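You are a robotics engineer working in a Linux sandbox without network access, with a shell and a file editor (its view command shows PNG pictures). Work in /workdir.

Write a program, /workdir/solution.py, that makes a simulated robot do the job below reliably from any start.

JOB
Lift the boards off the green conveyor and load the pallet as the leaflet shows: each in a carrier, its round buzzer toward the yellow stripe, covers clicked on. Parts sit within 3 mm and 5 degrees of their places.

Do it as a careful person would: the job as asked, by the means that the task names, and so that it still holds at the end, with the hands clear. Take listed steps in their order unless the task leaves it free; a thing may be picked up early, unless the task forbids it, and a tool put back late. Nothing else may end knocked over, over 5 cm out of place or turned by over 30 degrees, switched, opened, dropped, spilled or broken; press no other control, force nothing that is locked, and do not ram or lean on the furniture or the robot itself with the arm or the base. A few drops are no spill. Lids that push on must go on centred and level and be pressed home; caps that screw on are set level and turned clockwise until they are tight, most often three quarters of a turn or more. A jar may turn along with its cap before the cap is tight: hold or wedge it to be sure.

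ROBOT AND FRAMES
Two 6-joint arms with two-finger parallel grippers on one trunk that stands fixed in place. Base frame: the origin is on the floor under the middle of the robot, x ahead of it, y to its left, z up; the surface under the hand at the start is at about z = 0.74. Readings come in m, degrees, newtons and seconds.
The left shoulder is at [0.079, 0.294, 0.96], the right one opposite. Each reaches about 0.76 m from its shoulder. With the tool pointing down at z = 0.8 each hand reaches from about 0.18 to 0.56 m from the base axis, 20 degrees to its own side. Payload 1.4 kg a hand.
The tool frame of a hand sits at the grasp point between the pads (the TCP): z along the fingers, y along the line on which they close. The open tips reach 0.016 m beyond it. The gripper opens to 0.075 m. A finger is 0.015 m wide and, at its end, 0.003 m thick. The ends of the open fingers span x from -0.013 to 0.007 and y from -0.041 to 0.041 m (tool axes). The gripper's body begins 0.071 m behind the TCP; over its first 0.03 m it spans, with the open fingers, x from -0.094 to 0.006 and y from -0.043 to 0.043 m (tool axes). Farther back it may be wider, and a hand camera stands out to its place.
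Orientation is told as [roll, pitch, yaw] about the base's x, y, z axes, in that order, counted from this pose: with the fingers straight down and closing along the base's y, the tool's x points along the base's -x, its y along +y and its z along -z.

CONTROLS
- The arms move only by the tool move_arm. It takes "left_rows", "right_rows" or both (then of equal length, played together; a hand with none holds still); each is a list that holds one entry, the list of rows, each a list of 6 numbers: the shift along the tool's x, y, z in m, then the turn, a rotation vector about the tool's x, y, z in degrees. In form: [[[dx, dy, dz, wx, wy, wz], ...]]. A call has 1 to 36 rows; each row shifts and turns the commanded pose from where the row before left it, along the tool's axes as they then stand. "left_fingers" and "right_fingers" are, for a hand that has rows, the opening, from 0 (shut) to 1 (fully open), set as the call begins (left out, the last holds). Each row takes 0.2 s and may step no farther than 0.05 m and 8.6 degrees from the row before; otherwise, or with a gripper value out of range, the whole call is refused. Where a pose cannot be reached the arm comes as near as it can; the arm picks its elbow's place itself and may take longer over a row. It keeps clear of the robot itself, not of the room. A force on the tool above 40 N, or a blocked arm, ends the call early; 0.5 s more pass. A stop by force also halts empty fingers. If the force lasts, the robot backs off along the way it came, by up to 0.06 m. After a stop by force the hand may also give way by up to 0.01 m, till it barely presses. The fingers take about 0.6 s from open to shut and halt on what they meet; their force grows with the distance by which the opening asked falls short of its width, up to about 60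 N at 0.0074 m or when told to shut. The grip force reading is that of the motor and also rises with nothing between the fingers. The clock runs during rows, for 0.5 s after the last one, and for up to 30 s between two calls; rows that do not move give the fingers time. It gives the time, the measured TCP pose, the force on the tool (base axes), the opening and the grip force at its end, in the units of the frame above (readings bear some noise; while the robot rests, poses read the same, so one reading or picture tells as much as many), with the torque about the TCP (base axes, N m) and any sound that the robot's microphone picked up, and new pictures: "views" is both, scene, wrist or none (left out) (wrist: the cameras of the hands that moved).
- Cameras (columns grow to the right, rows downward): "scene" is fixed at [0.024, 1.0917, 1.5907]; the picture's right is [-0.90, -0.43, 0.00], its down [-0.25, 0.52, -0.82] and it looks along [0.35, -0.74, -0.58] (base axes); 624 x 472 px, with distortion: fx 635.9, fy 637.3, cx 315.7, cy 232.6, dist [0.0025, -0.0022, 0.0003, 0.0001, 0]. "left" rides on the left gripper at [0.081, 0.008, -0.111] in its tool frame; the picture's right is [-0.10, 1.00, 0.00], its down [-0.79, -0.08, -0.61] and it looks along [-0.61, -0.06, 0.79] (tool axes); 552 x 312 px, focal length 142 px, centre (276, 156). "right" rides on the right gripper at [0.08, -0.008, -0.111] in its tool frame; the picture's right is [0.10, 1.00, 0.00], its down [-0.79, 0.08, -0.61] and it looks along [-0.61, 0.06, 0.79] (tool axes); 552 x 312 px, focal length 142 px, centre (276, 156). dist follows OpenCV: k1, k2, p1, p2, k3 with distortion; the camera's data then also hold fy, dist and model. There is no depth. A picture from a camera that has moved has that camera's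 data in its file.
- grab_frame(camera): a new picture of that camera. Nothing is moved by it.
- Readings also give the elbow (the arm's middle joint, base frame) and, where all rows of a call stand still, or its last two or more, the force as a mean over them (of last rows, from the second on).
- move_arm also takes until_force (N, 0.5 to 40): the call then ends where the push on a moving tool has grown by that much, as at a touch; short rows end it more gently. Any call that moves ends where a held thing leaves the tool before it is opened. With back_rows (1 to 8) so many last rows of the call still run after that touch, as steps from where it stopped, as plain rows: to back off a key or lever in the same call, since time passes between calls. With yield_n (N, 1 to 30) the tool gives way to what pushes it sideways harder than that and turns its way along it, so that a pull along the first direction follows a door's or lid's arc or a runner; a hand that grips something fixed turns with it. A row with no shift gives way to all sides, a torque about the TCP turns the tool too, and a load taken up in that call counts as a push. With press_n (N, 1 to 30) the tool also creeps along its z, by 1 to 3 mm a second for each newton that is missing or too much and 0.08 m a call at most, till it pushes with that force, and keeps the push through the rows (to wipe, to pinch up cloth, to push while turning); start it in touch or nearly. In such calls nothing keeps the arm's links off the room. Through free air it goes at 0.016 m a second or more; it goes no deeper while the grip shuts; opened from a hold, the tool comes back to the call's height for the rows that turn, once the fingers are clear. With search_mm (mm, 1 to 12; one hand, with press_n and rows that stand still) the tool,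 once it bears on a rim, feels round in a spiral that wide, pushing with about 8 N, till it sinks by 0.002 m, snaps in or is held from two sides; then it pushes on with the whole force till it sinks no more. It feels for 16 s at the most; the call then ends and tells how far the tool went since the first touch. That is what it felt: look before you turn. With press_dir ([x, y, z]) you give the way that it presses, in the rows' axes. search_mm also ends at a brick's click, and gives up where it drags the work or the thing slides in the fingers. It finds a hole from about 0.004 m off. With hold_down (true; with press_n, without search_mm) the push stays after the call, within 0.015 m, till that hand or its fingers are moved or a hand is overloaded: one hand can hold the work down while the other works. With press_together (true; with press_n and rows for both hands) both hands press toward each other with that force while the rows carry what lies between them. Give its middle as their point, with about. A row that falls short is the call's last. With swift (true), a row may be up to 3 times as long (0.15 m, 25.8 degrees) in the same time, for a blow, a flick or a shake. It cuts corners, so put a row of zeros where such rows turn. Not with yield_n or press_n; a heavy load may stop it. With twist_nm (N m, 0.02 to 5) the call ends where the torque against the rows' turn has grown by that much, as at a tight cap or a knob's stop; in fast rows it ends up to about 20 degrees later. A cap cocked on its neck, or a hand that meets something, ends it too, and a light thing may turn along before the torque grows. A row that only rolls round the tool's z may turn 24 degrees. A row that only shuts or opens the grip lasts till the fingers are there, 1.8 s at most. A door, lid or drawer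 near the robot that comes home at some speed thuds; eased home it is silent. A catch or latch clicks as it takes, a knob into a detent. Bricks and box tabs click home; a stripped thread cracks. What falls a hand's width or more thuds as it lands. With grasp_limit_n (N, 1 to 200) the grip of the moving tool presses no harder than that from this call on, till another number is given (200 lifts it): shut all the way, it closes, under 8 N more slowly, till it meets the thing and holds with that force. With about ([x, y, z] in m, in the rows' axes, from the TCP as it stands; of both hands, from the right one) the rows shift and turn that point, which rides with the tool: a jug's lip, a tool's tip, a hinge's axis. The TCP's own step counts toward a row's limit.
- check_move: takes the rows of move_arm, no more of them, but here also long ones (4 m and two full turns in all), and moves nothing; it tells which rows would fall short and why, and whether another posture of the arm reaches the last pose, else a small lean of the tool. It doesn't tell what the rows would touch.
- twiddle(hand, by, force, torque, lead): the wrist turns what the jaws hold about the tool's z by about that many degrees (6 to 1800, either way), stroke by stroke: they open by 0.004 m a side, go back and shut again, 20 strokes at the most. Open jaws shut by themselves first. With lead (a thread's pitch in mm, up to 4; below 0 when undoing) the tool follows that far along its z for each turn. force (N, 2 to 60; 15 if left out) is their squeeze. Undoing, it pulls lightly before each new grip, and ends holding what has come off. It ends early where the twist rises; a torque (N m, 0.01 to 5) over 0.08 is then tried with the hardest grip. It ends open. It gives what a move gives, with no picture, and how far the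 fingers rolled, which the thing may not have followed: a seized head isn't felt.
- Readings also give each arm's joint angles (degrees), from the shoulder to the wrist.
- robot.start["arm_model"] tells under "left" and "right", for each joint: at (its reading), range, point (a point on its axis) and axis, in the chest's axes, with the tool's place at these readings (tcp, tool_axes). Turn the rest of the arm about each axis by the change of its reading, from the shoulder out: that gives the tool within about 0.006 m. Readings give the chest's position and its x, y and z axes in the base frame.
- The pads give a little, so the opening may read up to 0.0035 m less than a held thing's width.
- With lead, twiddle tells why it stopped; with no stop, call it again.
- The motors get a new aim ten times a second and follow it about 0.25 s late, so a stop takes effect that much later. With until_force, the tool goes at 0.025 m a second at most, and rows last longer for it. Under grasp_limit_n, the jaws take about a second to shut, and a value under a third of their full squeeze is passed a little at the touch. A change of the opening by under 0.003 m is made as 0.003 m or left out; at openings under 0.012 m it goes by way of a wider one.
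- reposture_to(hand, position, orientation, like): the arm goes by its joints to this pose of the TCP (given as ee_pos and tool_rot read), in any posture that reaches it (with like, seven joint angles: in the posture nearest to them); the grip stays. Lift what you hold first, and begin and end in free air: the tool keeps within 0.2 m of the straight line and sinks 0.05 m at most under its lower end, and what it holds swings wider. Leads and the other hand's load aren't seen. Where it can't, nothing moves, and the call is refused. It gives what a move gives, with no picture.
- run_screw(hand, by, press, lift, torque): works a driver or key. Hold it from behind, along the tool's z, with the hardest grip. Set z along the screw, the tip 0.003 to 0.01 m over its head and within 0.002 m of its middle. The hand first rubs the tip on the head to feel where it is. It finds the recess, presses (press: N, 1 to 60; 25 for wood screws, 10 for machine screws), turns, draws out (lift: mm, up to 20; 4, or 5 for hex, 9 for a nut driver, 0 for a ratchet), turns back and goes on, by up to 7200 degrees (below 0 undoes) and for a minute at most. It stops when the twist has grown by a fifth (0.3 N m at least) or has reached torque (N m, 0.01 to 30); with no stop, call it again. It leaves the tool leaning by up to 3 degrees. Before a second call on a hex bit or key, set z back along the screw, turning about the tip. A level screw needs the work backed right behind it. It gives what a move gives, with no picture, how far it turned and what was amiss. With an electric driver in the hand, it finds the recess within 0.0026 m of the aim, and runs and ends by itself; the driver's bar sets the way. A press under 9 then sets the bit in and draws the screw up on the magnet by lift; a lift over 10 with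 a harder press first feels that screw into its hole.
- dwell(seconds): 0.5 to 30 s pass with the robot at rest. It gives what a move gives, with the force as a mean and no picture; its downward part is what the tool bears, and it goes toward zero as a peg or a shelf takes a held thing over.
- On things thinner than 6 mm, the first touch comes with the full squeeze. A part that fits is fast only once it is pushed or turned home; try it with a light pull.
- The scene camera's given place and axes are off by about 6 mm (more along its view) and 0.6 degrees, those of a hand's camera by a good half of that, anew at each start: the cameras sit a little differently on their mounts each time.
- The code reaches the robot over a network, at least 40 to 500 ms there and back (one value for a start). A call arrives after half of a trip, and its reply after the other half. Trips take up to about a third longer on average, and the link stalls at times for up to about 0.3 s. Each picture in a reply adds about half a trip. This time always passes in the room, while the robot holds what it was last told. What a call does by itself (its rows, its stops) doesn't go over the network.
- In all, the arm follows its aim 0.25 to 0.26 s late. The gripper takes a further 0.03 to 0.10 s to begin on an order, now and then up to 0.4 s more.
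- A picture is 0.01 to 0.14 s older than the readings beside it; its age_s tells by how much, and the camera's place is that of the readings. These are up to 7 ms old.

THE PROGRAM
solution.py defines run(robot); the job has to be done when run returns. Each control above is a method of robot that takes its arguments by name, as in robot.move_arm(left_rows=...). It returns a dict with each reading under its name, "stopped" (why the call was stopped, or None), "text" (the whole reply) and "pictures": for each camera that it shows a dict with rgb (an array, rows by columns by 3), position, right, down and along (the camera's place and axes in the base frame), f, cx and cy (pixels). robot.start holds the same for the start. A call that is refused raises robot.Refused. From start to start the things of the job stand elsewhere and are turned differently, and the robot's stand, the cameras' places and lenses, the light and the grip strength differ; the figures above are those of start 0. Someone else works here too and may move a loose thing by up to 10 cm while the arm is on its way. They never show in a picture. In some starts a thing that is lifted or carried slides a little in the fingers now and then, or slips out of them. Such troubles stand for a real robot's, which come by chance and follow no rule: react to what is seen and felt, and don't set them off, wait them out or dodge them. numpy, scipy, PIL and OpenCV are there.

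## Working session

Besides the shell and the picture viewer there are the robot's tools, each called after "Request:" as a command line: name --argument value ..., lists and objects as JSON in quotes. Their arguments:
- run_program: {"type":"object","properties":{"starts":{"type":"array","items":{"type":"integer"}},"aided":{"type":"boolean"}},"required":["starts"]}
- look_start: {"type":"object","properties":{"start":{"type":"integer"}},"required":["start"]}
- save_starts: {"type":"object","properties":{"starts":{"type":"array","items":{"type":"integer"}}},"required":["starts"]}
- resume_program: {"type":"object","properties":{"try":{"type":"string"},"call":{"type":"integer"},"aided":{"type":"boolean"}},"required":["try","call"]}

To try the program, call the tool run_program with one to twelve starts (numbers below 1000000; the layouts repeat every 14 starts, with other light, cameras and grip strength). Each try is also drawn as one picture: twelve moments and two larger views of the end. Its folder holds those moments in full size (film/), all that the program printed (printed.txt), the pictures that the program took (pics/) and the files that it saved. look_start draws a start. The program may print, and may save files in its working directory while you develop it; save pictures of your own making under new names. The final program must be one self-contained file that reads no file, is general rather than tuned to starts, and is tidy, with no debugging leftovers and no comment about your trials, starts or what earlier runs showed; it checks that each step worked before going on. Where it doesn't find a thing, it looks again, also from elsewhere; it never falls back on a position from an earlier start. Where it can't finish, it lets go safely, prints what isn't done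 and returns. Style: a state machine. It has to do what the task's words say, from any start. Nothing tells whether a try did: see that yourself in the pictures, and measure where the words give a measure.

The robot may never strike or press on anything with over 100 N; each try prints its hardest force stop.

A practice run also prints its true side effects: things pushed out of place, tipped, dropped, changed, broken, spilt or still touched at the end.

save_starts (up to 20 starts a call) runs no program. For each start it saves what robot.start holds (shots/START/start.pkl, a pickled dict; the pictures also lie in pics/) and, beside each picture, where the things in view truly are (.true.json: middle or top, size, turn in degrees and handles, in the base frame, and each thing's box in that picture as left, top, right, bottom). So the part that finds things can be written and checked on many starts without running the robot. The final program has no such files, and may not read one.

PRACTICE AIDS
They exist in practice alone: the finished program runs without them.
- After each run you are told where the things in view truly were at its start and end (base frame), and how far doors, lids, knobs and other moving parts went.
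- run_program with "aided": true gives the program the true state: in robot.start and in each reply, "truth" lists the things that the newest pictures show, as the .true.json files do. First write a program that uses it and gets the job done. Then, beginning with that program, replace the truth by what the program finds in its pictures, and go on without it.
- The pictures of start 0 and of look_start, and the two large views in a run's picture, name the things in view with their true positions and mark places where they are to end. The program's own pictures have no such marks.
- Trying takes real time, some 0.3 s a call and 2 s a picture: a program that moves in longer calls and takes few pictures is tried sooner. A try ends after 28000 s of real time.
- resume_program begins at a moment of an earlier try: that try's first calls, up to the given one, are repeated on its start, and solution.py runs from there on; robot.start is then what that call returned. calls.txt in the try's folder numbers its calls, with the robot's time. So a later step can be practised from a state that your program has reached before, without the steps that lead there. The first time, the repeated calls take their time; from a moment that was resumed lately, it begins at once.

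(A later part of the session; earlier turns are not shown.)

View /tmp/a.png

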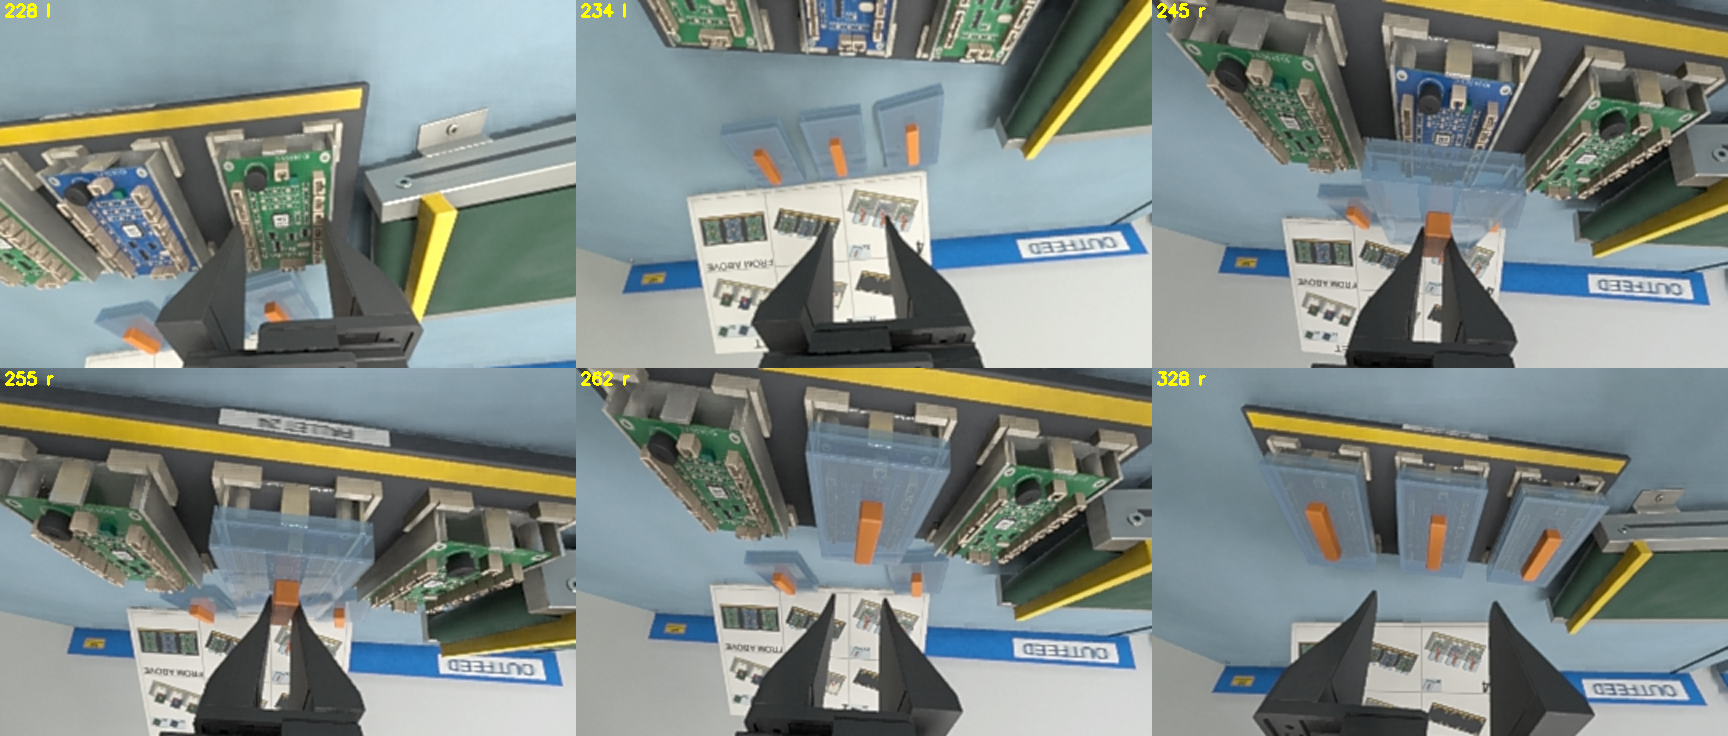

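View /workdir/runs/042_start1322/film.png

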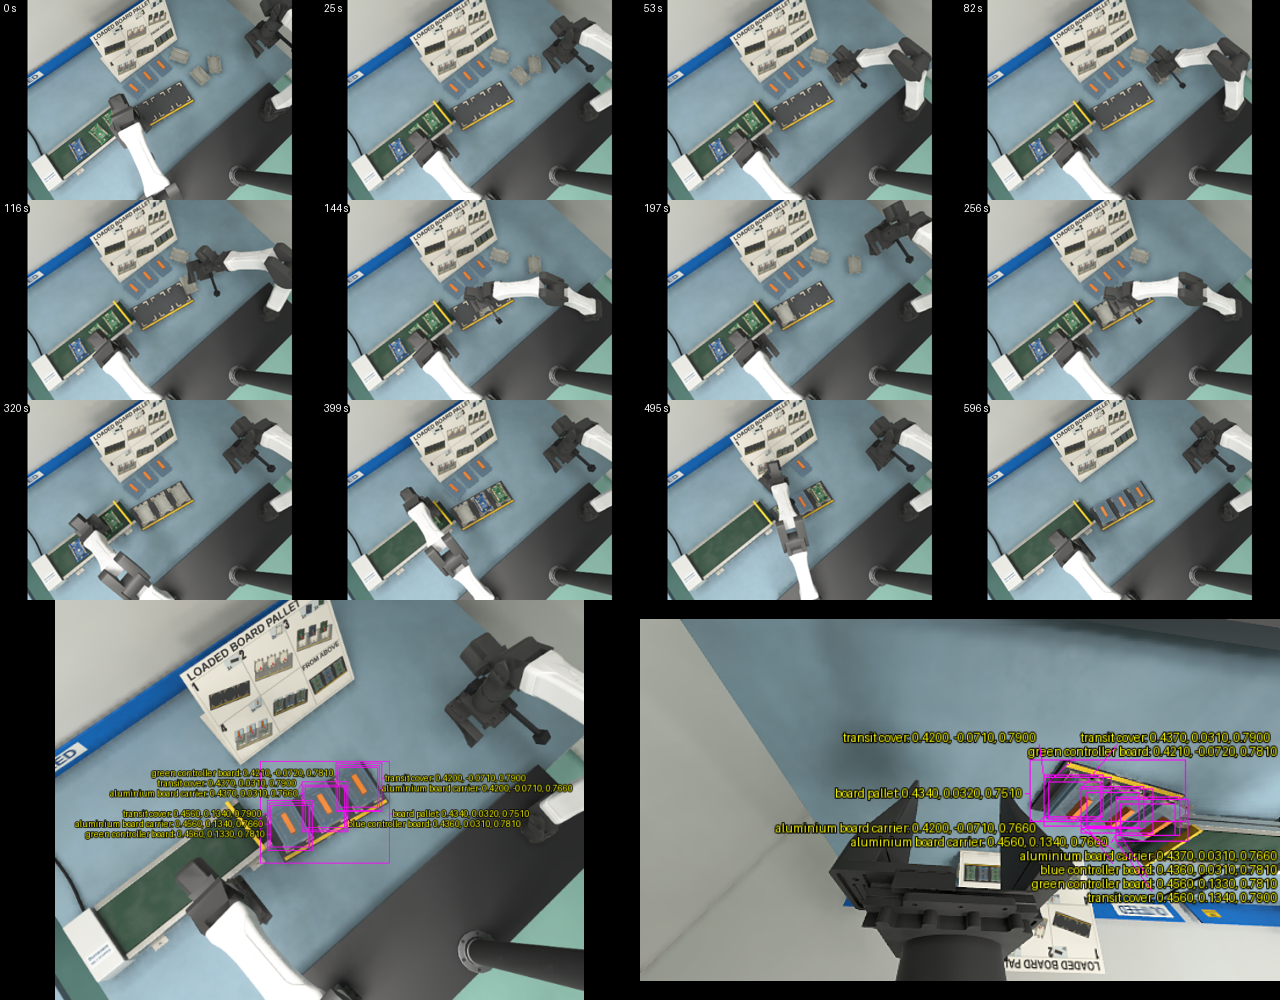

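```bash
cd /workdir && cmp solution.py dev/final.py && echo identical && python3 -m py_compile solution.py && echo compiles && grep -nE "DBG|truth|open\(|pickle|np\.load|imread" solution.py; wc -l solution.py
```

```text
identical
compiles
1481 solution.py
```

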